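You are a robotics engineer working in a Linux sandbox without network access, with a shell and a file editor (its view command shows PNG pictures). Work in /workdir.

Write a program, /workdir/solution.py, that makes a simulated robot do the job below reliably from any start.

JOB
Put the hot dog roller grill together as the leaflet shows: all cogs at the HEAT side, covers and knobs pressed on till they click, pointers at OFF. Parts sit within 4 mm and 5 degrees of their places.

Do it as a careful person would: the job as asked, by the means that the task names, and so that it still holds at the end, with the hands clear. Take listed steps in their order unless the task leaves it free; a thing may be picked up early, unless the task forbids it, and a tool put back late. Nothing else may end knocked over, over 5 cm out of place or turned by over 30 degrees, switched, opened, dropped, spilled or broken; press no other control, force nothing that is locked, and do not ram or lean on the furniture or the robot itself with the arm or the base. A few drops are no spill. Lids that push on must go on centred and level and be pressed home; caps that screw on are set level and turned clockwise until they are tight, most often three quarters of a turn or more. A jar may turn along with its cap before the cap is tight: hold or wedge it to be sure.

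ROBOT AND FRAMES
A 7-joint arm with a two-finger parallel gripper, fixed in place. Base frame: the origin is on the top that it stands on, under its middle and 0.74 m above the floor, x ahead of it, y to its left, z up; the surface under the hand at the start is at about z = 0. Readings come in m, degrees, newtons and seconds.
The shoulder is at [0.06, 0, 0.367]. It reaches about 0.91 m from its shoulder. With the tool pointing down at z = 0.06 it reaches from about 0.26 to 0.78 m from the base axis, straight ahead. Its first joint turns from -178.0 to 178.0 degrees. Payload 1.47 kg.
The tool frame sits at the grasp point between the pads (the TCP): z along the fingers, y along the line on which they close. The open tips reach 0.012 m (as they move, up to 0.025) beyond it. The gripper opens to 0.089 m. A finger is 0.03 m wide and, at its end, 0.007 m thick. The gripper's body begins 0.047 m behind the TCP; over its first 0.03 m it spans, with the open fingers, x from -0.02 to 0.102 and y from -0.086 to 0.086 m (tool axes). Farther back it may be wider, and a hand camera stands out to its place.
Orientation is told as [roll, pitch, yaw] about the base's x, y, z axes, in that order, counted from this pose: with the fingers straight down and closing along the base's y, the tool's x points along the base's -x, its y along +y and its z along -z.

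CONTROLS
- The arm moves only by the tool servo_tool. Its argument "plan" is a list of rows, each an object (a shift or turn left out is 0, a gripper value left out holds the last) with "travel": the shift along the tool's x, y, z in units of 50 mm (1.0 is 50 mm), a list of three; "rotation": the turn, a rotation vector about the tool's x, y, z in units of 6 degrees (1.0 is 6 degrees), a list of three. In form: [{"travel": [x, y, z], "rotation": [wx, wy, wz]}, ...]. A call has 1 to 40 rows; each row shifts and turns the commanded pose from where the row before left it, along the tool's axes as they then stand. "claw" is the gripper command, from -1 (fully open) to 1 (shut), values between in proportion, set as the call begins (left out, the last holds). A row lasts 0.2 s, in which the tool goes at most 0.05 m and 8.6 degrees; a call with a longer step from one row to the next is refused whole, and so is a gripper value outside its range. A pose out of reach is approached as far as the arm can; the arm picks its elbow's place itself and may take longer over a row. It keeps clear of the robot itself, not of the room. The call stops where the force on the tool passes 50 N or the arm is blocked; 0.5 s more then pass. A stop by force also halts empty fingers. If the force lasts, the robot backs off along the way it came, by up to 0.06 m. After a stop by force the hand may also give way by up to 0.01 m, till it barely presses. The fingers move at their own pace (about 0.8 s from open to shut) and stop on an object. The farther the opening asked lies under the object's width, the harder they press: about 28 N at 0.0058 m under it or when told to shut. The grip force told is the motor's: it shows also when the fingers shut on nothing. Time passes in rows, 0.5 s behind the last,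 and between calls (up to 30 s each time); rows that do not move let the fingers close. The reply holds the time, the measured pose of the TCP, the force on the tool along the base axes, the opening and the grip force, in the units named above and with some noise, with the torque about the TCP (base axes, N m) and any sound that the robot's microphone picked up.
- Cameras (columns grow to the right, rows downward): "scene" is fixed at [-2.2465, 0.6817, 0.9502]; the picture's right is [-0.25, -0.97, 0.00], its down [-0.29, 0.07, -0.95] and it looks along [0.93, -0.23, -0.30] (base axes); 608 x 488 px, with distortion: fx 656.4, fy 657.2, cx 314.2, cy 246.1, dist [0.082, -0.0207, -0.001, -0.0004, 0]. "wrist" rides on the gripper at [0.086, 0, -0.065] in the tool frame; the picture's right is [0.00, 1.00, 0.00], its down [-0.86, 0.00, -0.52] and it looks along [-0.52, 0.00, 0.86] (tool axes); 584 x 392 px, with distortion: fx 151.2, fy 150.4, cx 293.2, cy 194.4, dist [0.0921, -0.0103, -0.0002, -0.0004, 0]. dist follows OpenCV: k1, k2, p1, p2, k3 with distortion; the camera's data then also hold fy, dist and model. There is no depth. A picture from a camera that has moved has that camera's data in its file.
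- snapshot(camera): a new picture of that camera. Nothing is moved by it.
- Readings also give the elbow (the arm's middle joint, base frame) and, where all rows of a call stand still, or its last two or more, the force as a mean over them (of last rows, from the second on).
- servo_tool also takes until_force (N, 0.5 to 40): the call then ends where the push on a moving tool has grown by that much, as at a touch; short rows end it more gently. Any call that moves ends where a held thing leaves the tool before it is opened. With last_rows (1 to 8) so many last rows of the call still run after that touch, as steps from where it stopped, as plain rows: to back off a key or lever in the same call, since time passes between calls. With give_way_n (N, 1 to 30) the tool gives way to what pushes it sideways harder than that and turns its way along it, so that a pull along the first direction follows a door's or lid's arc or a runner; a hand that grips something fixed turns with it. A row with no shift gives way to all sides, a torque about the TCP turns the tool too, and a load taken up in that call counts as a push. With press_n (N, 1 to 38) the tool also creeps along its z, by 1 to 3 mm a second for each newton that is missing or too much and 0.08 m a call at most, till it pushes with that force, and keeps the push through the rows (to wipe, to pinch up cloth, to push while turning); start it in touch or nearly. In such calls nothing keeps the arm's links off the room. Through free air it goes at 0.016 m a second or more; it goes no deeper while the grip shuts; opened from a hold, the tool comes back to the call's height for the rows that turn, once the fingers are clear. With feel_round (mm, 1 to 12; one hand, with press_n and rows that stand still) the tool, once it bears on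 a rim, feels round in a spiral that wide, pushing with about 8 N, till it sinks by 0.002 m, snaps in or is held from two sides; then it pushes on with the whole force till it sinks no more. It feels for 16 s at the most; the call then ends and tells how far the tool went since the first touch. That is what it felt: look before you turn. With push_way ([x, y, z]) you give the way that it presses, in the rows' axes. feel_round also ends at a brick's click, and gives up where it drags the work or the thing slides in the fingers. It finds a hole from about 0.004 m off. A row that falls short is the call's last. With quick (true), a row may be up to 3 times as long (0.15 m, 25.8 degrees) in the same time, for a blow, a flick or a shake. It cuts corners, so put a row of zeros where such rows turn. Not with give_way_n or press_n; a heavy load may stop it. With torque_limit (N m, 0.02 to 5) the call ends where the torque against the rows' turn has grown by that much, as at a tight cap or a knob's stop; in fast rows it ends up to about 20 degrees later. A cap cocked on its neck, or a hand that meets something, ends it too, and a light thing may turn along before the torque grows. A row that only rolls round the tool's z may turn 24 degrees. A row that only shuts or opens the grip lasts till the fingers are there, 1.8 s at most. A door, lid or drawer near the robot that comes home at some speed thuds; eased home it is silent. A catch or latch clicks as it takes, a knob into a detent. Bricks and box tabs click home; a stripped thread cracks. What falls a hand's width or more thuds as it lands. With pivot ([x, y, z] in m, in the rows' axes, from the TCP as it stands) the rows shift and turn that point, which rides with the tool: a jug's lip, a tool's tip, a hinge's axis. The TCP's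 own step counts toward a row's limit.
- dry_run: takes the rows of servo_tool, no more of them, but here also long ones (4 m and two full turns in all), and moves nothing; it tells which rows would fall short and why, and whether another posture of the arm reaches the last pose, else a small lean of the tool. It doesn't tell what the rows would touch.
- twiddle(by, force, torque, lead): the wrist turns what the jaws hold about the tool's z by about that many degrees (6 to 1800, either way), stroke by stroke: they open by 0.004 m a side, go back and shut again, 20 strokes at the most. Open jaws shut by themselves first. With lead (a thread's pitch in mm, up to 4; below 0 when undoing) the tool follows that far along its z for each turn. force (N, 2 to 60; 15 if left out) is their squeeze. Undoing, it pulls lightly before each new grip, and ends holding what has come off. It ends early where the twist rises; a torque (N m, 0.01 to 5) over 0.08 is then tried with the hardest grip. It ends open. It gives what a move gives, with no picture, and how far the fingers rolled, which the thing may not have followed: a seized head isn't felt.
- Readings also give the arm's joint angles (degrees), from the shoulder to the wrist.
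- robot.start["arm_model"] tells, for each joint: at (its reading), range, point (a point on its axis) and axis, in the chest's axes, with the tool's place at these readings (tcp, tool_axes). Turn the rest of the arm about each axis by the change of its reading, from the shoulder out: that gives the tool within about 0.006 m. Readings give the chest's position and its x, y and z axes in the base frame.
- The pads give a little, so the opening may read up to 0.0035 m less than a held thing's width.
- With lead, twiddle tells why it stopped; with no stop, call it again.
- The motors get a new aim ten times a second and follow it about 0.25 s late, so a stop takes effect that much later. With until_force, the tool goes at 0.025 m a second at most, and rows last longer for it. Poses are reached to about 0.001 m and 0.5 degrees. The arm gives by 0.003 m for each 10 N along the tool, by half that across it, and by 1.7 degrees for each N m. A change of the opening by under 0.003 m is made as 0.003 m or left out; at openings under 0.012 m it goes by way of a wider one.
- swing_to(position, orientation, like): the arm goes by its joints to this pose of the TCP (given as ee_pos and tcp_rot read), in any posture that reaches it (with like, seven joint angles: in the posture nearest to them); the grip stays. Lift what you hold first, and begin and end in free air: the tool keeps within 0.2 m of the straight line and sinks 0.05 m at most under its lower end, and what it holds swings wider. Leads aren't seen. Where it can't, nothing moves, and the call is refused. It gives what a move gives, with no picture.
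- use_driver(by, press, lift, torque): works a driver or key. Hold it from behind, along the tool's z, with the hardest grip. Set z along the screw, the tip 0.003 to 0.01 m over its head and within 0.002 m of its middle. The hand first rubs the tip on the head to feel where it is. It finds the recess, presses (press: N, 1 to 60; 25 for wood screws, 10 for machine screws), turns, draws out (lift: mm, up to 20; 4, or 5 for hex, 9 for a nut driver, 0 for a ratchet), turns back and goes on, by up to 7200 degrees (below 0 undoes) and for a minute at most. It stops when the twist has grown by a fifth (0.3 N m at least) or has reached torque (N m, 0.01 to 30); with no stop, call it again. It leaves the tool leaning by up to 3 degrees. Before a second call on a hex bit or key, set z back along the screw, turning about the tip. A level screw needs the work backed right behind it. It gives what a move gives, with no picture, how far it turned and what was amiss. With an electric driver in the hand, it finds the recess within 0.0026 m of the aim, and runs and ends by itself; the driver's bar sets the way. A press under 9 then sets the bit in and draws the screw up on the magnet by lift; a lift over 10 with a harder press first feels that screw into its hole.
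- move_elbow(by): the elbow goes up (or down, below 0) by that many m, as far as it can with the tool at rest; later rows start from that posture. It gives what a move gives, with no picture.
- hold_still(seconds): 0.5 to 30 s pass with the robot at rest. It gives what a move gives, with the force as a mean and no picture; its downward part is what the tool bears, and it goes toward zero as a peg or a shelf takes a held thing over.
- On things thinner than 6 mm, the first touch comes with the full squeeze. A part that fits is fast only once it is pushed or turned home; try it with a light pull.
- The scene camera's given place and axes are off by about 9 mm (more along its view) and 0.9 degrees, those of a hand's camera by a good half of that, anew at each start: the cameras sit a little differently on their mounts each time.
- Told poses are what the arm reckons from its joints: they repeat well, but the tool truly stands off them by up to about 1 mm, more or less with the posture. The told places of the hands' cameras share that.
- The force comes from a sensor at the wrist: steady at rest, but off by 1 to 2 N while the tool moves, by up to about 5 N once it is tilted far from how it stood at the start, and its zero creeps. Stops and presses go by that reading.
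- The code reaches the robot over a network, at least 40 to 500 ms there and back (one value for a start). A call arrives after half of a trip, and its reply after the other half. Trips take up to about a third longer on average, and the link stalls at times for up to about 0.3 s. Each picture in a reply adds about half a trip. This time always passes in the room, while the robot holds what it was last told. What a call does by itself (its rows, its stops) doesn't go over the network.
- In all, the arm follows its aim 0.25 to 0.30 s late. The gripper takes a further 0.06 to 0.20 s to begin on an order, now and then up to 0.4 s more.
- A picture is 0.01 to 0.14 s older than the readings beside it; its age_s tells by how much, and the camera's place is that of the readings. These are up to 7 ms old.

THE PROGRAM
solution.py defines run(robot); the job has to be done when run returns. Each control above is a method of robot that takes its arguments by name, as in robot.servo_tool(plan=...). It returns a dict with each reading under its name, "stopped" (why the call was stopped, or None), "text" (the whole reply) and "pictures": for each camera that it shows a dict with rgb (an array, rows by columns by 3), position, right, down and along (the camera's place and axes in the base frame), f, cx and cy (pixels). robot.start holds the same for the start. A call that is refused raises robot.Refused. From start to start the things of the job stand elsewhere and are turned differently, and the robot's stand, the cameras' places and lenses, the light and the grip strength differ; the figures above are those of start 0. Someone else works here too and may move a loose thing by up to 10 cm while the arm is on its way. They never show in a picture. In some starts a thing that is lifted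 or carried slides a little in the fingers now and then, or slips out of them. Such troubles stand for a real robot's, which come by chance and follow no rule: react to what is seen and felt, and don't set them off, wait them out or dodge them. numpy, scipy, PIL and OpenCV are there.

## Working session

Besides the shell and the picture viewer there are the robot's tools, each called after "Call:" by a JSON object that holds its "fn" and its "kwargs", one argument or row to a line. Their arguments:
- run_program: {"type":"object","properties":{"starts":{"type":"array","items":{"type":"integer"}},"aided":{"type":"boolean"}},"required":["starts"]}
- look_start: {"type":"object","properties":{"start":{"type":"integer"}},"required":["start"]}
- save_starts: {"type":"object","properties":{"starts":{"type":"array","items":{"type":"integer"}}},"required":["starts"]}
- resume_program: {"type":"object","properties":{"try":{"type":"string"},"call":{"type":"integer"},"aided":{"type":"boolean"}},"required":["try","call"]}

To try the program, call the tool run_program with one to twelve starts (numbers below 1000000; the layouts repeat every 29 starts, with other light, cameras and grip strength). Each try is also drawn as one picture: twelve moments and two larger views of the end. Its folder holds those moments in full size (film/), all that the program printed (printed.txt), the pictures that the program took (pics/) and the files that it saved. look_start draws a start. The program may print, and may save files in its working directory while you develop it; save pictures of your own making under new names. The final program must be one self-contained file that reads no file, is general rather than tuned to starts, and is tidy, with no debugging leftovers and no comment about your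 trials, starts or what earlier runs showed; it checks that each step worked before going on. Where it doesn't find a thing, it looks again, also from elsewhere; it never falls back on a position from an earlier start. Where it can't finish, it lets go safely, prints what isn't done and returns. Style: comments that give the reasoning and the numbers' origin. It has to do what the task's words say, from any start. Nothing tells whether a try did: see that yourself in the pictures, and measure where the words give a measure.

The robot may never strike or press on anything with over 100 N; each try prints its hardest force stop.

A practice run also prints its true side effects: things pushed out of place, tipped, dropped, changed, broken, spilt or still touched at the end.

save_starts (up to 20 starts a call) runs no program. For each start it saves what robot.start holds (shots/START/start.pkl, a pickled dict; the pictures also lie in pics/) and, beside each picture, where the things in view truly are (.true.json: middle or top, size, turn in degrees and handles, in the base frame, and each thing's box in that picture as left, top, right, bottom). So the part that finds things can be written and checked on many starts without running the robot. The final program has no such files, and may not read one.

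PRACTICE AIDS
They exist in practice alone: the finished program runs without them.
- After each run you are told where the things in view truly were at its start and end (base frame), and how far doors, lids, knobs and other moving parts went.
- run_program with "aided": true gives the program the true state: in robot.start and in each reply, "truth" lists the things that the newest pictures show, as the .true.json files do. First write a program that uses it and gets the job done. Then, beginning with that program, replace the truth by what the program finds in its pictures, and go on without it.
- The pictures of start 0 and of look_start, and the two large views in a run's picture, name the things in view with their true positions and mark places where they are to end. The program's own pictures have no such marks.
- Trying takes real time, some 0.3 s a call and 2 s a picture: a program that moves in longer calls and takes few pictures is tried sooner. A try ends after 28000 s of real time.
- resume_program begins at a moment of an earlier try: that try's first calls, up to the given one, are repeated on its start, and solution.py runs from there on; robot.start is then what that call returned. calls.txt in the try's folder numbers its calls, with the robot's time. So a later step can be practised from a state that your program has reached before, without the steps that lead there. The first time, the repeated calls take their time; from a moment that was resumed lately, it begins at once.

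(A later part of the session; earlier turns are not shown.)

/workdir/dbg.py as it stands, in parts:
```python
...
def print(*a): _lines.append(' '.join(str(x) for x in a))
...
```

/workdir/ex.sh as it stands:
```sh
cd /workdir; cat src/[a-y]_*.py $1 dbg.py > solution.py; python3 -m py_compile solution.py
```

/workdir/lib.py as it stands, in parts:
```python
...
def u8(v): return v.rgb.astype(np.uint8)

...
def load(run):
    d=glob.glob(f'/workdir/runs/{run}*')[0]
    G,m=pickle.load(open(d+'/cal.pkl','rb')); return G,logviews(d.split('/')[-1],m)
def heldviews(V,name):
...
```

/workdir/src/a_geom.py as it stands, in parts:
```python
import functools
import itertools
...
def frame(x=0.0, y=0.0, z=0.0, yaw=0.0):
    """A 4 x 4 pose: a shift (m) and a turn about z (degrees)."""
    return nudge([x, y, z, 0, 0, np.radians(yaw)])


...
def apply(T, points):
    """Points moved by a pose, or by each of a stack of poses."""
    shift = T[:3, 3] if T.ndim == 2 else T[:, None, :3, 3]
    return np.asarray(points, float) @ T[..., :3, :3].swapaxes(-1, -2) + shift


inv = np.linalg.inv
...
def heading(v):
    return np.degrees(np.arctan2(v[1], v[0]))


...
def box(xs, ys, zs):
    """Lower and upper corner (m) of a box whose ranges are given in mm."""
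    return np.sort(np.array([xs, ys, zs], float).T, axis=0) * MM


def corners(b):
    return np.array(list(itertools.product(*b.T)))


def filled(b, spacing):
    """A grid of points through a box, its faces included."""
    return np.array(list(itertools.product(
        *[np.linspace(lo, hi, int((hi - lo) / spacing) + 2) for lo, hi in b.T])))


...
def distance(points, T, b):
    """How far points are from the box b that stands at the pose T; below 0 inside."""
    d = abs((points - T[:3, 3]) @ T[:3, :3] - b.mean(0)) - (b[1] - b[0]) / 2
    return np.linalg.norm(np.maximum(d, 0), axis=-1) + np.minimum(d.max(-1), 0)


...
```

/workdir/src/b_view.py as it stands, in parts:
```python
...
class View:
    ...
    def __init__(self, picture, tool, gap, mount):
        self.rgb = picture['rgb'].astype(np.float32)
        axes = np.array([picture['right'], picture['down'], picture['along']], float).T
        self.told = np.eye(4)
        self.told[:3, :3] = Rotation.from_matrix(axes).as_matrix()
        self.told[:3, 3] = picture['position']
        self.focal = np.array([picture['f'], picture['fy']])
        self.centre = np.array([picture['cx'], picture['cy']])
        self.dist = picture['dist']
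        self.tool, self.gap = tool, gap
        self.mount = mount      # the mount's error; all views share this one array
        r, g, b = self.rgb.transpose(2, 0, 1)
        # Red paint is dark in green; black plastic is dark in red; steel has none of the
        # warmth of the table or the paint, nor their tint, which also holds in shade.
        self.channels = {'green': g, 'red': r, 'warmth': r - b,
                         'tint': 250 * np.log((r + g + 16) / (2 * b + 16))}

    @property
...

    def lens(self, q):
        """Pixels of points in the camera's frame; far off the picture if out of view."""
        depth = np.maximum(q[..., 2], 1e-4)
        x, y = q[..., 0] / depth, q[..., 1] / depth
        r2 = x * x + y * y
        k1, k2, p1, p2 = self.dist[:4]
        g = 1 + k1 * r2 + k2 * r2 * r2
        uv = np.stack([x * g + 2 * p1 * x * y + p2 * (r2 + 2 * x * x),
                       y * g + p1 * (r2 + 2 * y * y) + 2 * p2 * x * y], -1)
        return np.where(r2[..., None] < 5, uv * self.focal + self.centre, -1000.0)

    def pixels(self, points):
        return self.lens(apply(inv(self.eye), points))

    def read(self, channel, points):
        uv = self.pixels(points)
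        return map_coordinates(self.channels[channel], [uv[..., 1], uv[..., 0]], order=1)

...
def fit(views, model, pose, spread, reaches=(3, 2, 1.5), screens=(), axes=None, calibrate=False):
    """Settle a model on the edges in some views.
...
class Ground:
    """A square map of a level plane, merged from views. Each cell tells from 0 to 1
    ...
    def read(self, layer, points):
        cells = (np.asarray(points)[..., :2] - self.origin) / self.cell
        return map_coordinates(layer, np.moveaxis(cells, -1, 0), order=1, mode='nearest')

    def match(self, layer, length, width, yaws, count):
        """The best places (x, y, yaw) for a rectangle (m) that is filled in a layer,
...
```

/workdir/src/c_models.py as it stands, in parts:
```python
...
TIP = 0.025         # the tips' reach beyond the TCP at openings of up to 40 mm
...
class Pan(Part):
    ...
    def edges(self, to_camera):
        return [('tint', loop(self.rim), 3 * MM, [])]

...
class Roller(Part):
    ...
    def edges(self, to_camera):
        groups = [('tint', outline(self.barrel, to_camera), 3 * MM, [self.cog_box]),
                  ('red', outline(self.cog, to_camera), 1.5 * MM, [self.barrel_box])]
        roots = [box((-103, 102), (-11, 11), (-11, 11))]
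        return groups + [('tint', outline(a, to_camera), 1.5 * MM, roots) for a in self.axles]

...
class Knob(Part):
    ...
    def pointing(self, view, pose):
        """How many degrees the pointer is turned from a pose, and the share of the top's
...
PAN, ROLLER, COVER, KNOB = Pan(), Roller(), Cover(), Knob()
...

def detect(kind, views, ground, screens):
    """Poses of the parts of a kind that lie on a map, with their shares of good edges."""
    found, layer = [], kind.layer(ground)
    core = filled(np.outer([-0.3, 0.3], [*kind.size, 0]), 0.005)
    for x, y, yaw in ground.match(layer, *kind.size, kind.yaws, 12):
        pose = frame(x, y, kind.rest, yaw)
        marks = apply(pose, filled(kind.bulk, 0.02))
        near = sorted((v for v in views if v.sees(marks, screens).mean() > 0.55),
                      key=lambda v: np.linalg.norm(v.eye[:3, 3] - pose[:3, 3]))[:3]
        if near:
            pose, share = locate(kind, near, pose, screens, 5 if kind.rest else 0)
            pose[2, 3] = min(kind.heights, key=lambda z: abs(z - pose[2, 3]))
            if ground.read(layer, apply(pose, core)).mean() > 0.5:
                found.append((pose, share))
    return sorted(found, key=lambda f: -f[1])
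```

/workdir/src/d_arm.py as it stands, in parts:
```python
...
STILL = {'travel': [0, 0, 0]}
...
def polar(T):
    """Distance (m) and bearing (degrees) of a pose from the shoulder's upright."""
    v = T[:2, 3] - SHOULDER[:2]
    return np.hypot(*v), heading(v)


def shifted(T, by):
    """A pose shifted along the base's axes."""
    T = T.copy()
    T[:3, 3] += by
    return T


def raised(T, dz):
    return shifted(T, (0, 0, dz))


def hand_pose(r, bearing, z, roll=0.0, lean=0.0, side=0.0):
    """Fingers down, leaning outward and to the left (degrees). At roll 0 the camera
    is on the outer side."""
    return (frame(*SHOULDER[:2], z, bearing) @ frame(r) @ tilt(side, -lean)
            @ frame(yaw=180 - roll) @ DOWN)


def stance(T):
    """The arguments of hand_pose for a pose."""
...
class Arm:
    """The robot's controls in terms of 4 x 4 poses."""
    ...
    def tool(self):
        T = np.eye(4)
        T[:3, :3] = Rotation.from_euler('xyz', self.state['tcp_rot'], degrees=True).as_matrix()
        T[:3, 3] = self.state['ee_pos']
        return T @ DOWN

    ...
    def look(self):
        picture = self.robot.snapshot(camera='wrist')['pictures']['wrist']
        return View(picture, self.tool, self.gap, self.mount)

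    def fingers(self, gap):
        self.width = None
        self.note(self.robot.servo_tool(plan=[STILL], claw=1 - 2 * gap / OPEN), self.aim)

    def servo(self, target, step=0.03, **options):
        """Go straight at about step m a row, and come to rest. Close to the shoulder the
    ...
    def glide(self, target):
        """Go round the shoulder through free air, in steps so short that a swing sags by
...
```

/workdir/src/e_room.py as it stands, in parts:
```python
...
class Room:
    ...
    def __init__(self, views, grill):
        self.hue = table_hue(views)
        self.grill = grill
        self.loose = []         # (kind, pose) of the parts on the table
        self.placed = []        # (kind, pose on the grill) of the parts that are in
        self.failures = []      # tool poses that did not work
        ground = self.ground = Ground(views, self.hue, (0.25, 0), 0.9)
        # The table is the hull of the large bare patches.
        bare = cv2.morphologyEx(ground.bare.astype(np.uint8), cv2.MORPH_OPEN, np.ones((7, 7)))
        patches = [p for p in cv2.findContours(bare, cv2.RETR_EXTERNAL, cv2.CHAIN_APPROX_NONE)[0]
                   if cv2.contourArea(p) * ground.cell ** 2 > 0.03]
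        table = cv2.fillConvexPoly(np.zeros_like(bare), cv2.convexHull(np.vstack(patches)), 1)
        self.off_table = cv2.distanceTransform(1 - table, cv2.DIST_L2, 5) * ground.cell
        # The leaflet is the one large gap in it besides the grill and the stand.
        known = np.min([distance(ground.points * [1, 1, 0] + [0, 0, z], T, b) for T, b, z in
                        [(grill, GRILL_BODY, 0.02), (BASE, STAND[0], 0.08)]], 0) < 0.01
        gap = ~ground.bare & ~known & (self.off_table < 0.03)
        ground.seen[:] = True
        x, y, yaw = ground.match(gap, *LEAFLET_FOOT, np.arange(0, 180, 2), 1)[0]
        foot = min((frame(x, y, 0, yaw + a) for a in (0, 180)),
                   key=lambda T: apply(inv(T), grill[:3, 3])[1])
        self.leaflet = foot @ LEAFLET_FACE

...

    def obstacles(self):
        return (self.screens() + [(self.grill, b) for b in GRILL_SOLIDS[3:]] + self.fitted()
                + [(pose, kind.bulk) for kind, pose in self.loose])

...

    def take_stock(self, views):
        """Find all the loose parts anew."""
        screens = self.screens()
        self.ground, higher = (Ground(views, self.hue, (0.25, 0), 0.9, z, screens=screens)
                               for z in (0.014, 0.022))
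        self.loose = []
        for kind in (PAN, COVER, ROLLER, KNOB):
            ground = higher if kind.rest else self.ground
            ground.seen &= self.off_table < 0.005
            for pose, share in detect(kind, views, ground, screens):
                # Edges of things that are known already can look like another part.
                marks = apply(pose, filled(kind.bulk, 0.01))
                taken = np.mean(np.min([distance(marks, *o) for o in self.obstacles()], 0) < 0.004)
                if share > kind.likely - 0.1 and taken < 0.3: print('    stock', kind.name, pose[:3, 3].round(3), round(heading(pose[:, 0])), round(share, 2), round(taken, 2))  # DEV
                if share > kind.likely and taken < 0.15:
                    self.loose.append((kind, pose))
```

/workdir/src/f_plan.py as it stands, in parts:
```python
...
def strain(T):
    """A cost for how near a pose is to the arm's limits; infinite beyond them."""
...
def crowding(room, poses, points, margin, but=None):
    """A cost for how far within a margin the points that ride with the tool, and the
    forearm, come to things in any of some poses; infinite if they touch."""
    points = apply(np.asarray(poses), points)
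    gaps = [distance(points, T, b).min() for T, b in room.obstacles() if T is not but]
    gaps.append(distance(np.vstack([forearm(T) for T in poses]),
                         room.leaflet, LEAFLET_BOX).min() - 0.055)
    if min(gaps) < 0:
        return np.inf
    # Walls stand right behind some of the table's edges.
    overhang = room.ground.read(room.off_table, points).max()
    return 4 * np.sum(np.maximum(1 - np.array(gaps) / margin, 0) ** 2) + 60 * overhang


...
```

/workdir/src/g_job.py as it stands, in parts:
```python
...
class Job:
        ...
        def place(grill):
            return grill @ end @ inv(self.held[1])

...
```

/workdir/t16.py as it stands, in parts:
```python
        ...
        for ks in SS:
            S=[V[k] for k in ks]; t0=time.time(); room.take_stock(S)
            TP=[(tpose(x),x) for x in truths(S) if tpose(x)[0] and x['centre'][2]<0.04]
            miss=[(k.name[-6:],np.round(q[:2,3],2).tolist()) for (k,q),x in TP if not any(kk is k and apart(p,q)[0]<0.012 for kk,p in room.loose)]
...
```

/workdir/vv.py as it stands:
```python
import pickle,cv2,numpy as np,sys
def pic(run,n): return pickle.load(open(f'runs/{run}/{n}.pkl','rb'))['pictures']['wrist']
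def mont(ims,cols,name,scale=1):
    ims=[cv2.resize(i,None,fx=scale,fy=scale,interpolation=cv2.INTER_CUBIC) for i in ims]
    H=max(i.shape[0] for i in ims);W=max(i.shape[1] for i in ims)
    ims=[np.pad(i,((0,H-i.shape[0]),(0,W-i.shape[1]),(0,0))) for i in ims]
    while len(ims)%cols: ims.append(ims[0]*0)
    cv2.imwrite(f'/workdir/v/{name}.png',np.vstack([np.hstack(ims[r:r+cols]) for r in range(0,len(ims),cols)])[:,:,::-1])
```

```bash
cd /workdir && sed -n 308,323p runs/018_start36/trace.txt | cut -c1-200; cat > e6.py <<'EOF'
def run(robot):
    arm=Arm(robot)
    if arm.tool[2,3]<0.1:
        # knob: turn after the click
        robot.servo_tool(plan=[{'travel':[0,0,0],'rotation':[0,0,0]}]*2)
        axis=(arm.tool[:3,:3].T@[0,0,1])
        for k in range(3):
            r=robot.servo_tool(plan=[{'travel':[0,0,0],'rotation':(axis*1/6).tolist()}]*4+[STILL]*2,torque_limit=0.4)
            r=robot.snapshot(camera='wrist')
            print([(t['centre'],t['yaw']) for t in r['truth'] if t['name'] in('control knob','roller grill')])
        up=(axis*0.001/0.05).tolist()
        r=robot.servo_tool(plan=[{'travel':up}]*20,until_force=30)
        r=robot.snapshot(camera='wrist')
        print([(t['centre'],t['yaw']) for t in r['truth'] if t['name'] in('control knob','roller grill')])
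        return
    pose=frame(0.554,-0.615,0,50)
    r,b=polar(pose)
    T=hand_pose(r+0.005,b,0.016,0,35)@frame(-0.015,0,-TIP)
    print(stance(T),strain(T),apply(T,corners(box((-15,15),(0,0),(25,25)))))
    arm.fingers(0.04)
    arm.glide(raised(T,0.1)); arm.servo(raised(T,0.015)); arm.look()
    arm.servo(raised(T,-0.008),0.002,until_force=3)
    way=(arm.tool[:3,:3].T@[0,0,-1]).tolist()
    arm.servo(shifted(arm.aim,-0.12*frame(yaw=b)[:3,0]),0.006,press_n=4,push_way=way)
    arm.aim=arm.tool
    arm.servo(raised(arm.aim,0.06))
    r=robot.snapshot(camera='wrist')
    print([(t['centre'],t['yaw'],t['tilt']) for t in r['truth'] if t['name'] in('bearing cover',)])
EOF
sh ex.sh e6.py
```

```text
  #217 snap
  RESULT bearing cover True [ 0.2 -0.2  0.9] -0.0 0.6 TRUE[0.5 -0.1 0.0] yaw0.2 tilt0
== bearing cover [0.12 0.03]
  #218 swing  t379 [421.2 -229.6 175.6] [-6.2 -0.1 147.3] F[0.0 -0.1 0.0] M[0.04 0.02 -0.01] g40.0 q[-39 7 4 136 9 37 -9]  
  #219 swing  t382 [485.2 -340.2 175.6] [-12.2 0.1 115.0] F[-0.3 0.1 0.2] M[-0.01 -0.05 -0.03] g40.0 q[-49 23 8 115 13 38 12]  
  #220 swing  t383 [527.5 -467.5 175.1] [-17.8 0.1 82.1] F[-0.4 -0.1 -0.9] M[0.02 -0.08 -0.01] g40.0 q[-54 38 8 94 12 35 41]  
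  #221 swing  t385 [545.7 -607.0 174.8] [-24.1 -0.1 49.6] F[-0.2 -0.4 -1.5] M[-0.01 -0.10 0.02] g40.0 q[-55 58 4 63 3 36 75]  
  #222 servo plan=4 t387 [545.9 -608.2 136.8] [-24.2 -0.1 49.7] F[-0.4 0.0 -1.9] M[-0.08 -0.15 0.01] g40.0 q[-54 62 4 62 4 32 74]  
  #223 snap
  refind [-0.4  0.3  0. ] -0.0 0.96 TRUE[0.1 -0.5 0.0] yaw0.5 tilt0
  plan False [0.78 -51.38 0.04 79.07 23.56 4.55] [0.64 -55.74 0.04 34.26 13.51 19.84]
  #224 servo plan=1 claw=0.01 t389 [546.0 -608.3 136.8] [-24.2 0.0 49.7] F[-0.4 0.1 -1.8] M[-0.09 -0.14 0.01] g44.0 q[-54 62 4 62 4 32 74]  
  #225 servo plan=5 t391 [546.0 -607.9 71.1] [-24.2 -0.1 49.7] F[0.0 -0.1 -1.5] M[-0.04 -0.08 0.00] g44.0 q[-54 70 4 58 4 28 73]  
  #226 snap
  refind [-0.   0.2  0. ] 0.0 0.98 TRUE[0.2 -0.7 0.0] yaw0.4 tilt0
  #227 servo plan=3 t393 [546.0 -608.1 66.2] [-24.2 0.0 49.7] F[-0.4 -0.5 -1.5] M[0.01 -0.13 0.04] g44.0 q[-54 71 4 58 4 28 73]  
```

Call:
{"fn": "resume_program", "kwargs": {
  "try": "018_start33",
  "call": 351,
  "aided": true
}}

```text
start 33: the program ran to its end; ended at 639 s after 9 calls; force stops 0; side effects: hr knob0 is still touched; picture: runs/023_start33/film.png
truly, at the start (base frame, m): roller grill middle [0.284, 0.113, 0.055], turned -95.0 degrees; drip pan middle [0.215, -0.16, 0.009], turned 27.0 degrees; roller middle [0.327, 0.523, 0.024], turned -23.0 degrees; roller middle [0.308, 0.479, 0.024], turned 157.0 degrees; roller middle [0.29, 0.437, 0.024], turned -23.0 degrees; roller middle [0.272, 0.393, 0.024], turned -23.0 degrees; roller middle [0.254, 0.349, 0.024], turned 157.0 degrees; bearing cover middle [0.381, -0.2, 0.008], turned 1.0 degrees; control knob middle [0.217, -0.333, 0.01], turned -112.0 degrees; bearing cover middle [0.529, -0.216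, 0.008], turned -156.0 degrees; control knob middle [0.341, -0.388, 0.01], turned -117.0 degrees; grill leaflet middle [0.568, 0.13, 0.133], turned -97.0 degrees; drying cradle middle [0.29, 0.436, 0.012], turned -113.0 degrees
truly, at the end (base frame, m): roller grill middle [0.284, 0.113, 0.055], turned -95.0 degrees; drip pan middle [0.314, 0.111, 0.059], turned 174.0 degrees; roller middle [0.35, 0.107, 0.086], turned -95.0 degrees; roller middle [0.242, 0.117, 0.086], turned -95.0 degrees; roller middle [0.279, 0.114, 0.086], turned -95.0 degrees; roller middle [0.314, 0.11, 0.086], turned -95.0 degrees; roller middle [0.386, 0.105, 0.086], turned -95.0 degrees; bearing cover middle [0.304, -0.01, 0.108], turned 84.0 degrees; control knob middle [0.167, 0.037, 0.081], turned -94.0 degrees; bearing cover middle [0.325, 0.229, 0.108], turned -95.0 degrees; control knob middle [0.184, 0.207, 0.06], turned -94.0 degrees; grill leaflet middle [0.568, 0.13, 0.133], turned -97.0 degrees; drying cradle middle [0.292, 0.44, 0.012], turned -113.0 degrees
```

Call:
{"fn": "resume_program", "kwargs": {
  "try": "018_start36",
  "call": 222,
  "aided": true
}}

```text
start 36: the program ran to its end; ended at 402 s after 9 calls; force stops 0; side effects: none; picture: runs/024_start36/film.png
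truly, at the start (base frame, m): roller grill middle [0.295, -0.256, 0.055], turned -90.0 degrees; drip pan middle [0.129, -0.566, 0.009], turned -93.0 degrees; roller middle [0.212, 0.147, 0.024], turned 29.0 degrees; roller middle [0.236, 0.105, 0.024], turned -151.0 degrees; roller middle [0.258, 0.065, 0.024], turned 29.0 degrees; roller middle [0.281, 0.024, 0.024], turned 29.0 degrees; roller middle [0.305, -0.018, 0.024], turned -151.0 degrees; bearing cover middle [0.33, -0.571, 0.008], turned 3.0 degrees; control knob middle [0.27, -0.61, 0.01], turned 3.0 degrees; bearing cover middle [0.554, -0.615, 0.008], turned -40.0 degrees; control knob middle [0.259, -0.677, 0.01], turned 9.0 degrees; grill leaflet middle [0.588, -0.236, 0.133], turned -91.0 degrees
truly, at the end (base frame, m): roller grill middle [0.295, -0.256, 0.055], turned -90.0 degrees; drip pan middle [0.324, -0.256, 0.059], turned -90.0 degrees; roller middle [0.397, -0.256, 0.086], turned -90.0 degrees; roller middle [0.361, -0.256, 0.086], turned -90.0 degrees; roller middle [0.325, -0.256, 0.086], turned -90.0 degrees; roller middle [0.289, -0.256, 0.086], turned -90.0 degrees; roller middle [0.252, -0.256, 0.086], turned -90.0 degrees; bearing cover middle [0.325, -0.136, 0.108], turned 90.0 degrees; control knob middle [0.27, -0.61, 0.01], turned 3.0 degrees; bearing cover middle [0.556, -0.616, 0.008], turned -41.0 degrees; control knob middle [0.259, -0.677, 0.01], turned 9.0 degrees; grill leaflet middle [0.588, -0.236, 0.133], turned -91.0 degrees
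```

```bash
cd /workdir && for d in $(ls -d runs/* | tail -2); do sed 's/push_=\[[^]]*\]//' $d/trace.txt | cut -c1-330; done
```

```text
  #1 servo plan=2 t627 [175.5 37.1 78.6] [0.0 -14.8 174.6] F[2.1 -2.1 0.0] M[0.08 -0.01 -0.02] g30.5 q[64 -58 -98 179 -82 65 61]  
  #2 servo plan=6 torqu=0.4 t629 [175.4 37.4 78.5] [0.1 -14.7 178.6] F[0.5 -0.4 0.1] M[0.10 0.04 -0.02] g30.5 q[66 -58 -97 179 -81 65 58]  
  #3 snap
[([0.284, 0.113, 0.055], -95.0), ([0.168, 0.038, 0.06], -101.0), ([0.184, 0.207, 0.06], -94.0)]
  #4 servo plan=6 torqu=0.4 t631 [175.5 38.0 78.6] [0.2 -15.0 -177.4] F[0.6 -0.6 0.4] M[0.11 0.00 -0.05] g30.5 q[68 -58 -97 178 -81 66 56]  {'heard': 'pop'}
  #5 snap
[([0.284, 0.113, 0.055], -95.0), ([0.168, 0.037, 0.06], -97.0), ([0.184, 0.207, 0.06], -94.0)]
  #6 servo plan=6 torqu=0.4 t633 [175.0 38.4 78.8] [-0.5 -13.9 -174.0] F[-0.3 -0.5 1.1] M[0.17 -0.20 -0.14] g30.5 q[67 -58 -96 179 -82 65 53] stopped in row 5: the torque grew by the amount asked {'heard': 'snap'}
  #7 snap
[([0.284, 0.113, 0.055], -95.0), ([0.168, 0.038, 0.06], -94.0), ([0.184, 0.207, 0.06], -94.0)]
  #8 servo plan=20 until=30 t638 [174.1 37.6 99.5] [-0.5 -14.0 -174.0] F[0.2 -0.7 -0.4] M[0.13 0.03 -0.03] g30.5 q[60 -62 -86 181 -74 70 50]  
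  #9 snap
[([0.284, 0.113, 0.055], -95.0), ([0.167, 0.037, 0.081], -94.0), ([0.184, 0.207, 0.06], -94.0)]
cpu 0.90542038
[ 7.67208526e-01 -5.12267574e+01  2.78751546e-02  1.07903053e-14
  3.50000000e+01  8.60755554e-17] 3.5000000000000013 [[ 0.54174163 -0.59973907 -0.00120729]
 [ 0.54174163 -0.59973907 -0.00120729]
 [ 0.54174163 -0.59973907 -0.00120729]
 [ 0.54174163 -0.59973907 -0.00120729]
 [ 0.5571312  -0.61889815  0.016     ]
 [ 0.5571312  -0.61889815  0.016     ]
 [ 0.5571312  -0.61889815  0.016     ]
 [ 0.5571312  -0.61889815  0.016     ]]
  #1 servo plan=1 claw=0.1 t388 [546.0 -608.2 137.0] [-24.2 0.0 49.7] F[-0.5 0.0 -1.8] M[-0.08 -0.15 0.01] g40.0 q[-54 62 4 62 4 32 74]  
  #2 swing  t390 [543.3 -603.1 133.1] [-12.3 17.2 87.3] F[-0.4 -0.8 -0.6] M[0.09 -0.08 0.04] g40.0 q[-49 62 -3 60 0 36 40]  
  #3 swing  t391 [540.5 -598.2 128.0] [0.2 34.8 128.9] F[-0.2 -0.1 -2.6] M[-0.16 -0.17 0.01] g40.0 q[-51 57 -0 80 0 8 -0]  
  #4 servo plan=5 t393 [540.5 -597.9 43.4] [0.1 34.8 128.7] F[-0.3 -0.3 -1.8] M[-0.13 -0.17 0.04] g40.0 q[-51 69 -0 73 0 3 -0]  
  #5 snap
  #6 servo plan=14 until=3 t395 [540.9 -598.2 42.9] [0.1 34.8 128.7] F[-0.3 -0.3 -2.5] M[-0.13 -0.18 0.04] g40.0 q[-51 69 -0 73 0 3 -0] stopped in row 3: TOUCH 
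  #7 servo plan=22 press=4  t400 [468.9 -508.7 28.2] [0.0 35.8 128.6] F[2.2 -3.6 3.8] M[-0.19 -0.30 0.01] g40.0 q[-51 56 -0 107 1 -19 -0]  
  #8 servo plan=4 t401 [466.5 -505.9 81.5] [-0.1 35.2 128.5] F[-0.4 -0.6 -2.5] M[-0.11 -0.20 0.06] g40.0 q[-51 46 0 112 0 -14 -0]  
  #9 snap
[([0.325, -0.136, 0.108], 90.0, 0), ([0.556, -0.616, 0.008], -41.0, 0)]
cpu 0.956267319
```

```bash
cd /workdir && sed -i 's/@frame(-0.015,0,-TIP)/@frame(0.015,0,-TIP)/' e6.py && sh ex.sh e6.py
```

```text
(no output)
```

Call:
{"fn": "resume_program", "kwargs": {
  "try": "018_start36",
  "call": 222,
  "aided": true
}}

```text
start 36: the program ran to its end; ended at 403 s after 9 calls; force stops 0; side effects: none; picture: runs/025_start36/film.png
truly, at the start (base frame, m): roller grill middle [0.295, -0.256, 0.055], turned -90.0 degrees; drip pan middle [0.129, -0.566, 0.009], turned -93.0 degrees; roller middle [0.212, 0.147, 0.024], turned 29.0 degrees; roller middle [0.236, 0.105, 0.024], turned -151.0 degrees; roller middle [0.258, 0.065, 0.024], turned 29.0 degrees; roller middle [0.281, 0.024, 0.024], turned 29.0 degrees; roller middle [0.305, -0.018, 0.024], turned -151.0 degrees; bearing cover middle [0.33, -0.571, 0.008], turned 3.0 degrees; control knob middle [0.27, -0.61, 0.01], turned 3.0 degrees; bearing cover middle [0.554, -0.615, 0.008], turned -40.0 degrees; control knob middle [0.259, -0.677, 0.01], turned 9.0 degrees; grill leaflet middle [0.588, -0.236, 0.133], turned -91.0 degrees
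truly, at the end (base frame, m): roller grill middle [0.295, -0.256, 0.055], turned -90.0 degrees; drip pan middle [0.324, -0.256, 0.059], turned -90.0 degrees; roller middle [0.397, -0.256, 0.086], turned -90.0 degrees; roller middle [0.361, -0.256, 0.086], turned -90.0 degrees; roller middle [0.325, -0.256, 0.086], turned -90.0 degrees; roller middle [0.289, -0.256, 0.086], turned -90.0 degrees; roller middle [0.252, -0.256, 0.086], turned -90.0 degrees; bearing cover middle [0.325, -0.136, 0.108], turned 90.0 degrees; control knob middle [0.27, -0.61, 0.01], turned 3.0 degrees; bearing cover middle [0.481, -0.527, 0.008], turned -43.0 degrees; control knob middle [0.259, -0.677, 0.01], turned 9.0 degrees; grill leaflet middle [0.588, -0.232, 0.133], turned -92.0 degrees
```

```bash
cd /workdir && for d in $(ls -d runs/* | tail -1); do sed 's/push_=\[[^]]*\]//' $d/trace.txt | cut -c1-330 | grep -v '^ \[' ; done
cat > t18.py <<'EOF'
from lib import *
ims=[]
G,V=load('018_start33')
for i,v in V.items():
    R=[t for t in v.truth or [] if t['name']=='roller']
    if abs(v.gap-0.028)<0.002: ims.append(u8(v))
G,V=load('018_start30')
for i,v in V.items():
    if abs(v.gap-0.028)<0.002: ims.append(u8(v))
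mont([ims[k] for k in (0,1,4,5,6,9)],3,'a',1)
EOF
python3 t18.py
```

```text
[ 7.91783087e-01 -5.12267574e+01  4.50824477e-02  1.07903053e-14
  3.50000000e+01  8.60755554e-17] 3.5000000000000013 [[ 0.5571312  -0.61889815  0.016     ]
  #1 servo plan=1 claw=0.1 t388 [546.0 -608.2 137.0] [-24.2 0.0 49.7] F[-0.5 0.0 -1.8] M[-0.08 -0.15 0.01] g40.0 q[-54 62 4 62 4 32 74]  
  #2 swing  t390 [551.5 -612.2 141.3] [-12.3 17.2 87.7] F[-0.4 -0.1 -1.4] M[-0.05 -0.09 0.01] g40.0 q[-50 66 -2 53 0 40 40]  
  #3 swing  t391 [555.9 -617.7 145.2] [0.1 35.0 128.8] F[-0.4 -0.3 -2.7] M[-0.14 -0.20 0.03] g40.0 q[-51 60 -0 72 0 14 -0]  
  #4 servo plan=5 t393 [555.8 -617.3 59.8] [0.0 34.9 128.7] F[-0.3 -0.5 -2.6] M[-0.12 -0.17 0.04] g40.0 q[-51 71 -0 65 0 9 -0]  
  #5 snap
  #6 servo plan=14 until=3 t396 [556.4 -617.8 44.5] [0.0 34.9 128.7] F[-0.3 -0.6 -1.8] M[-0.10 -0.18 0.05] g40.0 q[-51 74 -0 62 1 9 -0] stopped in row 11: TOUCH 
  #7 servo plan=22 press=4  t401 [482.8 -527.6 44.2] [0.0 35.7 128.5] F[1.1 -3.4 3.0] M[-0.15 -0.23 -0.02] g40.5 q[-51 56 -0 103 1 -14 -0]  
  #8 servo plan=4 t403 [481.6 -524.8 98.6] [-0.2 35.2 128.4] F[-0.3 -0.4 -2.3] M[-0.11 -0.16 0.04] g40.0 q[-51 47 0 107 1 -9 -0]  
  #9 snap
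[([0.325, -0.136, 0.108], 90.0, 0), ([0.481, -0.527, 0.008], -43.0, 0)]
cpu 0.71801371
```

View /workdir/v/a.png

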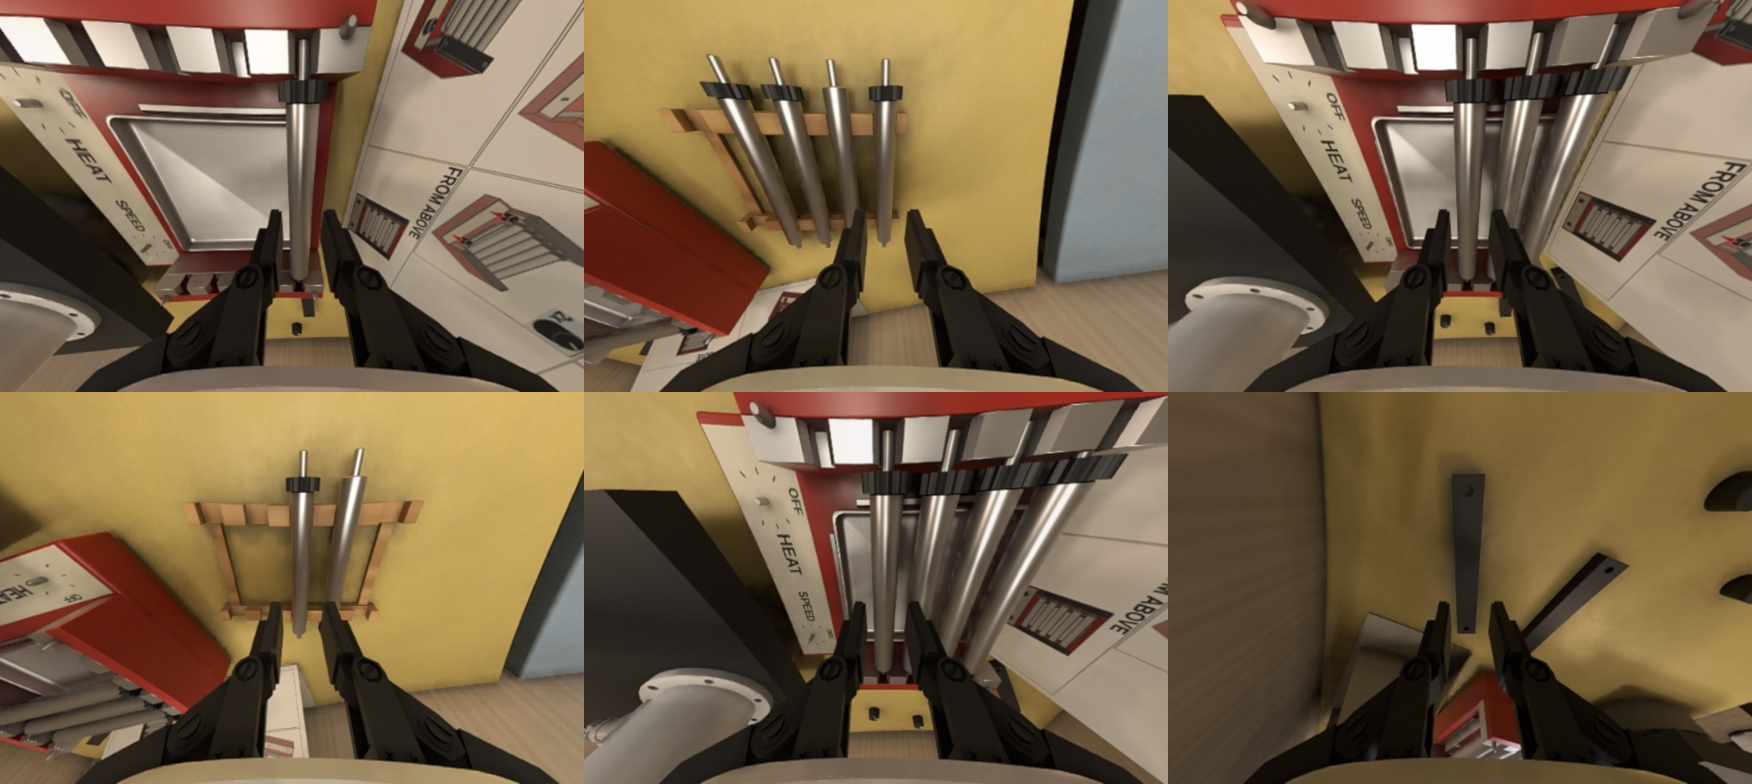

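```bash
cd /workdir && cat > t19.py <<'EOF'
from lib import *
ims=[]
for run in ['017_start30','017_start35','018_start30','018_start33','018_start35']:
    G,V=load(run)
    for i,v,p,t in heldviews(V,'control knob'):
        q,sh=fit([v],KNOB.edges,p,(1.5,1.5,1.5,0,0,0))
        res=[KNOB.pointing(v,q@frame(yaw=a)) for a in (-10,0,10)]
        print(run,i,round(v.tool[2,3],3),round(sh,2),t['tilt'],[(round(r[0]+a,1),round(r[1],2)) for r,a in zip(res,(-10,0,10))])
        u=v.pixels(apply(q,[0,0,0.012])).round().astype(int)
        ims.append(cv2.resize(np.clip(v.rgb[u[1]-35:u[1]+35,u[0]-40:u[0]+40]*1.6,0,255).astype(np.uint8),None,fx=3,fy=3,interpolation=cv2.INTER_CUBIC))
mont(ims,7,'a',1)
EOF
python3 t19.py
```

```text
017_start30 352 0.049 0.98 0 [(np.float64(0.0), np.float64(0.99)), (np.float64(0.0), np.float64(0.99)), (np.float64(0.0), np.float64(0.99))]
017_start30 384 0.051 0.96 0 [(np.float64(-0.1), np.float64(0.89)), (np.float64(-0.1), np.float64(0.89)), (np.float64(-0.1), np.float64(0.89))]
017_start30 404 0.048 0.9 0 [(np.float64(0.6), np.float64(0.88)), (np.float64(0.6), np.float64(0.88)), (np.float64(0.6), np.float64(0.89))]
017_start30 411 0.175 0.75 1 [(np.float64(0.8), np.float64(0.94)), (np.float64(0.8), np.float64(0.93)), (np.float64(0.8), np.float64(0.94))]
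017_start30 413 0.103 0.8 0 [(np.float64(1.2), np.float64(0.93)), (np.float64(0.8), np.float64(0.93)), (np.float64(0.8), np.float64(0.93))]
017_start35 365 0.05 0.96 0 [(np.float64(2.7), np.float64(0.86)), (np.float64(2.7), np.float64(0.86)), (np.float64(2.7), np.float64(0.89))]
017_start35 417 0.05 0.95 0 [(np.float64(-0.1), np.float64(0.97)), (np.float64(-0.1), np.float64(0.97)), (np.float64(-0.1), np.float64(0.98))]
017_start35 425 0.175 0.75 2 [(np.float64(3.2), np.float64(0.96)), (np.float64(3.2), np.float64(0.96)), (np.float64(3.2), np.float64(0.95))]
017_start35 427 0.103 0.17 2 [(np.float64(29.4), np.float64(0.52)), (np.float64(29.2), np.float64(0.52)), (np.float64(29.1), np.float64(0.52))]
018_start30 343 0.051 1.0 0 [(np.float64(0.2), np.float64(0.9)), (np.float64(0.3), np.float64(0.9)), (np.float64(0.3), np.float64(0.9))]
018_start30 364 0.05 0.91 0 [(np.float64(0.5), np.float64(0.9)), (np.float64(0.5), np.float64(0.89)), (np.float64(0.5), np.float64(0.9))]
018_start30 376 0.103 0.8 1 [(np.float64(1.0), np.float64(0.94)), (np.float64(1.0), np.float64(0.94)), (np.float64(1.0), np.float64(0.94))]
018_start30 458 0.052 0.9 0 [(np.float64(0.8), np.float64(0.96)), (np.float64(0.8), np.float64(0.96)), (np.float64(0.8), np.float64(0.96))]
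018_start30 471 0.104 0.86 0 [(np.float64(0.1), np.float64(0.98)), (np.float64(0.1), np.float64(0.98)), (np.float64(0.1), np.float64(0.98))]
018_start33 264 0.048 0.84 0 [(np.float64(-0.1), np.float64(0.86)), (np.float64(-0.1), np.float64(0.87)), (np.float64(-0.1), np.float64(0.86))]
018_start33 275 0.101 0.67 0 [(np.float64(0.4), np.float64(0.91)), (np.float64(0.3), np.float64(0.91)), (np.float64(0.3), np.float64(0.91))]
018_start33 337 0.05 0.87 0 [(np.float64(-0.3), np.float64(0.96)), (np.float64(-0.3), np.float64(0.95)), (np.float64(-0.3), np.float64(0.95))]
018_start33 348 0.104 0.63 3 [(np.float64(1.1), np.float64(0.93)), (np.float64(1.1), np.float64(0.93)), (np.float64(1.1), np.float64(0.93))]
018_start35 307 0.05 0.93 0 [(np.float64(3.5), np.float64(0.84)), (np.float64(3.5), np.float64(0.88)), (np.float64(3.5), np.float64(0.86))]
018_start35 321 0.104 0.2 0 [(np.float64(12.7), np.float64(0.6)), (np.float64(12.2), np.float64(0.6)), (np.float64(12.8), np.float64(0.59))]
018_start35 344 0.05 0.96 0 [(np.float64(-0.7), np.float64(0.87)), (np.float64(-0.7), np.float64(0.84)), (np.float64(-1.1), np.float64(0.87))]
018_start35 355 0.104 0.16 0 [(np.float64(-6.3), np.float64(0.51)), (np.float64(-6.5), np.float64(0.51)), (np.float64(-2.8), np.float64(0.52))]
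```

View /workdir/v/a.png

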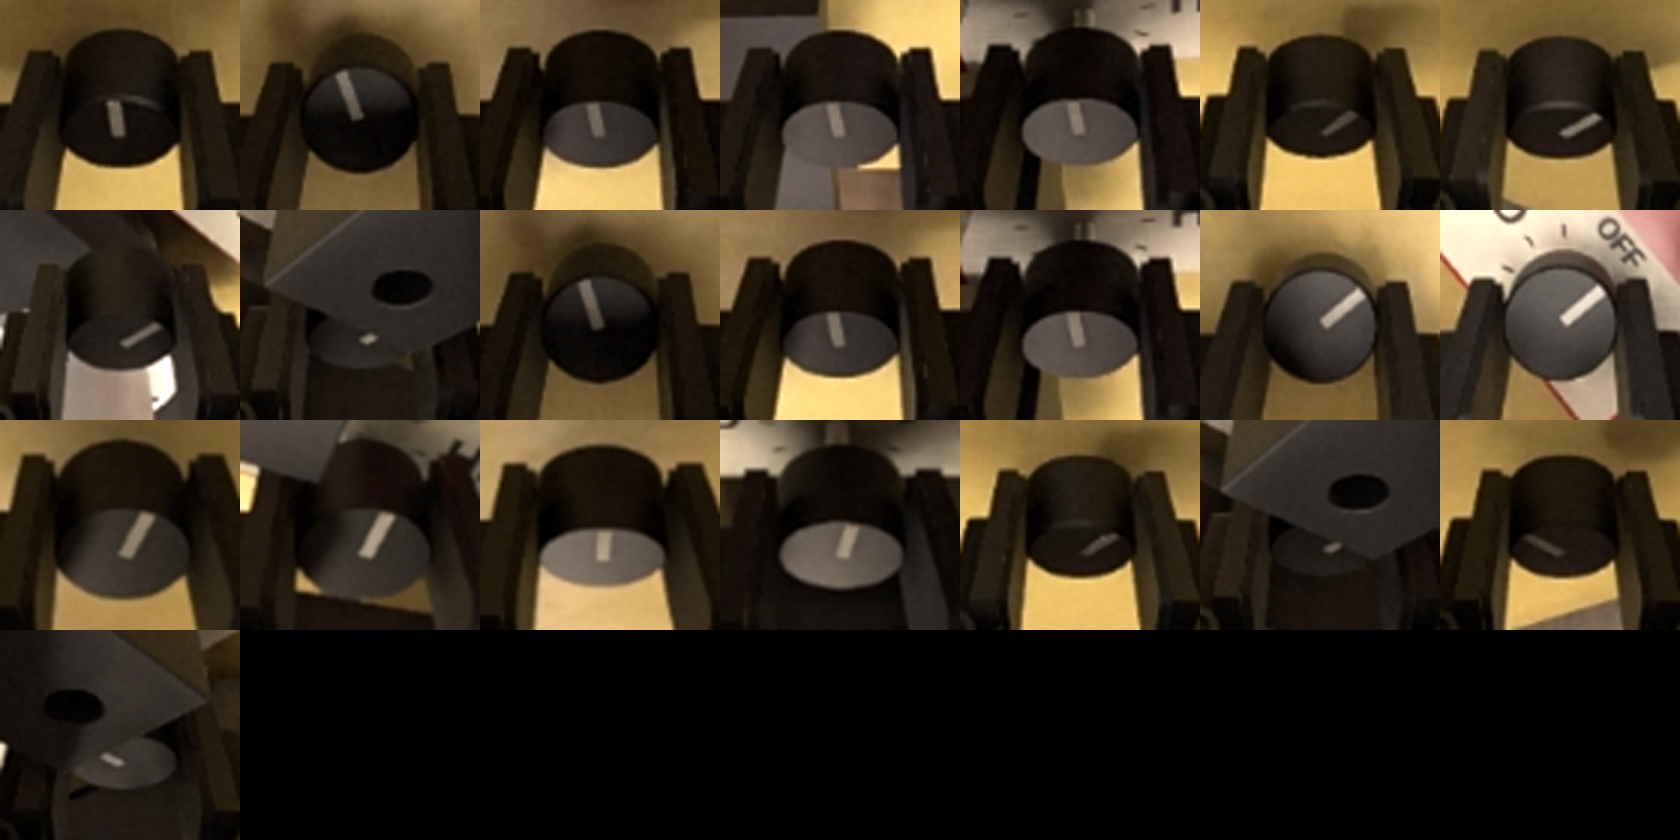

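```bash
cd /workdir && rm -rf src_v2 && cp -r src src_v2 && python3 - <<'EOF'
import re
def sub(f,a,b,n=1):
    s=open(f).read(); assert s.count(a)>=1,(f,a); open(f,'w').write(s.replace(a,b,n))
sub('src/a_geom.py','import functools','import copy\nimport functools')
f='src/b_view.py'
sub(f,"""        # Red paint is dark in green; black plastic is dark in red; steel has none of the
        # warmth of the table or the paint, nor their tint, which also holds in shade.
        self.channels = {'green': g, 'red': r, 'warmth': r - b,
                         'tint': 250 * np.log((r + g + 16) / (2 * b + 16))}
""","""        # Red paint is dark in green; black plastic is dark in red; steel has none of the
        # tint of the table or the paint, in light or in shade.
        self.channels = {'green': g, 'red': r, 'tint': 250 * np.log((r + g + 16) / (2 * b + 16))}
""")
sub(f,"""    def lens(self, q):""","""    def imagined(self, tool):
        \"\"\"The same camera with the hand at another pose, to tell what it would see.\"\"\"
        other = copy.copy(self)
        other.tool, other.told = tool, tool @ inv(self.tool) @ self.told
        return other

    def lens(self, q):""")
f='src/c_models.py'
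sub(f,'''def detect(kind, views, ground, screens):
    """Poses of the parts of a kind that lie on a map, with their shares of good edges."""
    found, layer = [], kind.layer(ground)
    core = filled(np.outer([-0.3, 0.3], [*kind.size, 0]), 0.005)
    for x, y, yaw in ground.match(layer, *kind.size, kind.yaws, 12):''','''def solidity(kind, pose, ground):
    """How solid the middle of a part's footprint is on a map."""
    core = filled(np.outer([-0.3, 0.3], [*kind.size, 0]), 0.005)
    return ground.read(np.where(ground.seen, ground.solid, 1), apply(pose, core)).mean()


def detect(kind, views, ground, screens):
    """Poses of the parts of a kind that lie on a map, with their shares of good edges."""
    found = []
    for x, y, yaw in ground.match(kind.layer(ground), *kind.size, kind.yaws, 12):''')
sub(f,"if ground.read(layer, apply(pose, core)).mean() > 0.5:","if share > kind.likely and solidity(kind, pose, ground) > 0.5:")
f='src/e_room.py'
s=open(f).read()
i=s.index("        table = cv2.fillConvexPoly(np.zeros_like(bare)"); j=s.index("        # The leaflet is the one large gap")
s=s[:i]+"""        middle, size, yaw = cv2.minAreaRect(np.vstack(patches)[..., ::-1].copy())
        self.table = (frame(*ground.origin + np.multiply(middle, ground.cell), 0, yaw),
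                      np.outer([-0.5, 0.5], [*np.multiply(size, ground.cell), 2]))
"""+s[j:]
s=s.replace("# The table is the hull of the large bare patches.","# The table is the rectangle round the large bare patches.")
s=s.replace("(self.off_table < 0.03)","(distance(ground.points, *self.table) < 0.03)")
i=s.index("    def take_stock")
s=s[:i]+'''    def is_taken(self, kind, pose):
        """Whether a part there would lie in something that is known already."""
        marks = apply(pose, filled(kind.bulk, 0.01))
        return np.mean(np.min([distance(marks, *o) for o in self.obstacles()], 0) < 0.004) > 0.15

    def take_stock(self, views, wanted):
        """Bring the map and the loose parts up to date. wanted lists the kind of each part
        that isn't in yet."""
        screens = self.screens()
        low, high = (Ground(views, self.hue, (0.25, 0), 0.9, z, screens=screens) for z in (0.014, 0.022))
        self.ground.bare = np.where(low.seen, low.bare, self.ground.bare)
        known, self.loose = self.loose, []
        # Rollers before the pan: side by side they make a steel square too.
        for kind in (COVER, KNOB, ROLLER, PAN):
            ground = high if kind.rest else low
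            for layer in (ground.solid, ground.dark):
                layer *= distance(ground.points, *self.table) < -0.015
            found = detect(kind, views, ground, screens) if kind in wanted else []
            for p, sh in found: print('    stock', kind.name, p[:3, 3].round(3), round(heading(p[:, 0])), round(sh, 2))  # DEV
            # What these views missed stays on the list unless bare table shows in its place.
            kept = [T for other, T in known if other is kind and solidity(kind, T, ground) > 0.3]
            for pose in [T for T, _ in found] + kept:
                if len(self.lying(kind)) < wanted.count(kind) and not self.is_taken(kind, pose):
                    self.loose.append((kind, pose))
'''
s=s.replace('''    def obstacles(self):''','''    def lying(self, kind):
        return [pose for other, pose in self.loose if other is kind]

    def forget(self, pose):
        self.loose = [item for item in self.loose if item[1] is not pose]

    def obstacles(self):''')
open(f,'w').write(s)
sub('src/f_plan.py',"overhang = room.ground.read(room.off_table, points).max()","overhang = max(distance(points, *room.table).max(), 0)")
EOF
python3 - <<'EOF'
import re
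s=open('/workdir/t16.py').read()
s=s.replace("room.take_stock(S)\n","room.loose=[]; room.take_stock(S,[PAN]*2+[ROLLER]*7+[COVER,KNOB]*4)\n")
open('/workdir/t16.py','w').write(s)
EOF
cd /workdir; (python3 t16.py 018_start30 018_start33 > /tmp/a.txt &  python3 t16.py 018_start35 018_start36 > /tmp/b.txt; wait; cat /tmp/a.txt /tmp/b.txt)
```

```text
018_start30 4 10 MISS [] FALSE [('roller', [0.52, -0.8])] 13.1
018_start30 81 8 MISS [] FALSE [] 7.8
018_start30 172 6 MISS [] FALSE [('l knob', [0.34, -0.02])] 12.2
018_start30 320 2 MISS [] FALSE [('roller', [0.18, -0.8])] 7.6
018_start30 388 1 MISS [] FALSE [] 9.8
018_start30 420 1 MISS [('l knob', [0.2, -0.78])] FALSE [('roller', [0.03, -0.8])] 8.5
018_start30 435 1 MISS [] FALSE [('roller', [0.1, 0.07])] 10.4
018_start33 4 10 MISS [('ip pan', [0.22, -0.16]), ('l knob', [0.22, -0.33])] FALSE [('roller', [0.27, -0.12])] 21.1
018_start33 287 1 MISS [] FALSE [('l knob', [0.04, -0.12]), ('roller', [0.15, 0.7])] 10.1
018_start33 301 1 MISS [] FALSE [('roller', [0.13, -0.31])] 10.5
018_start33 316 1 MISS [] FALSE [('roller', [0.22, 0.7])] 5.9
018_start35 4 10 MISS [] FALSE [] 13.1
018_start35 123 7 MISS [] FALSE [('roller', [0.55, -0.55])] 8.5
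018_start35 244 3 MISS [] FALSE [] 10.7
018_start35 259 3 MISS [] FALSE [] 9.5
018_start36 4 10 MISS [] FALSE [] 18.5
018_start36 241 3 MISS [(' cover', [0.56, -0.62])] FALSE [] 6.4
018_start36 255 3 MISS [] FALSE [(' cover', [0.12, -0.01])] 12.8
018_start36 288 3 MISS [(' cover', [0.57, -0.63])] FALSE [] 7.0
018_start36 303 3 MISS [] FALSE [] 12.6
018_start36 335 3 MISS [(' cover', [0.58, -0.64])] FALSE [] 9.3
```

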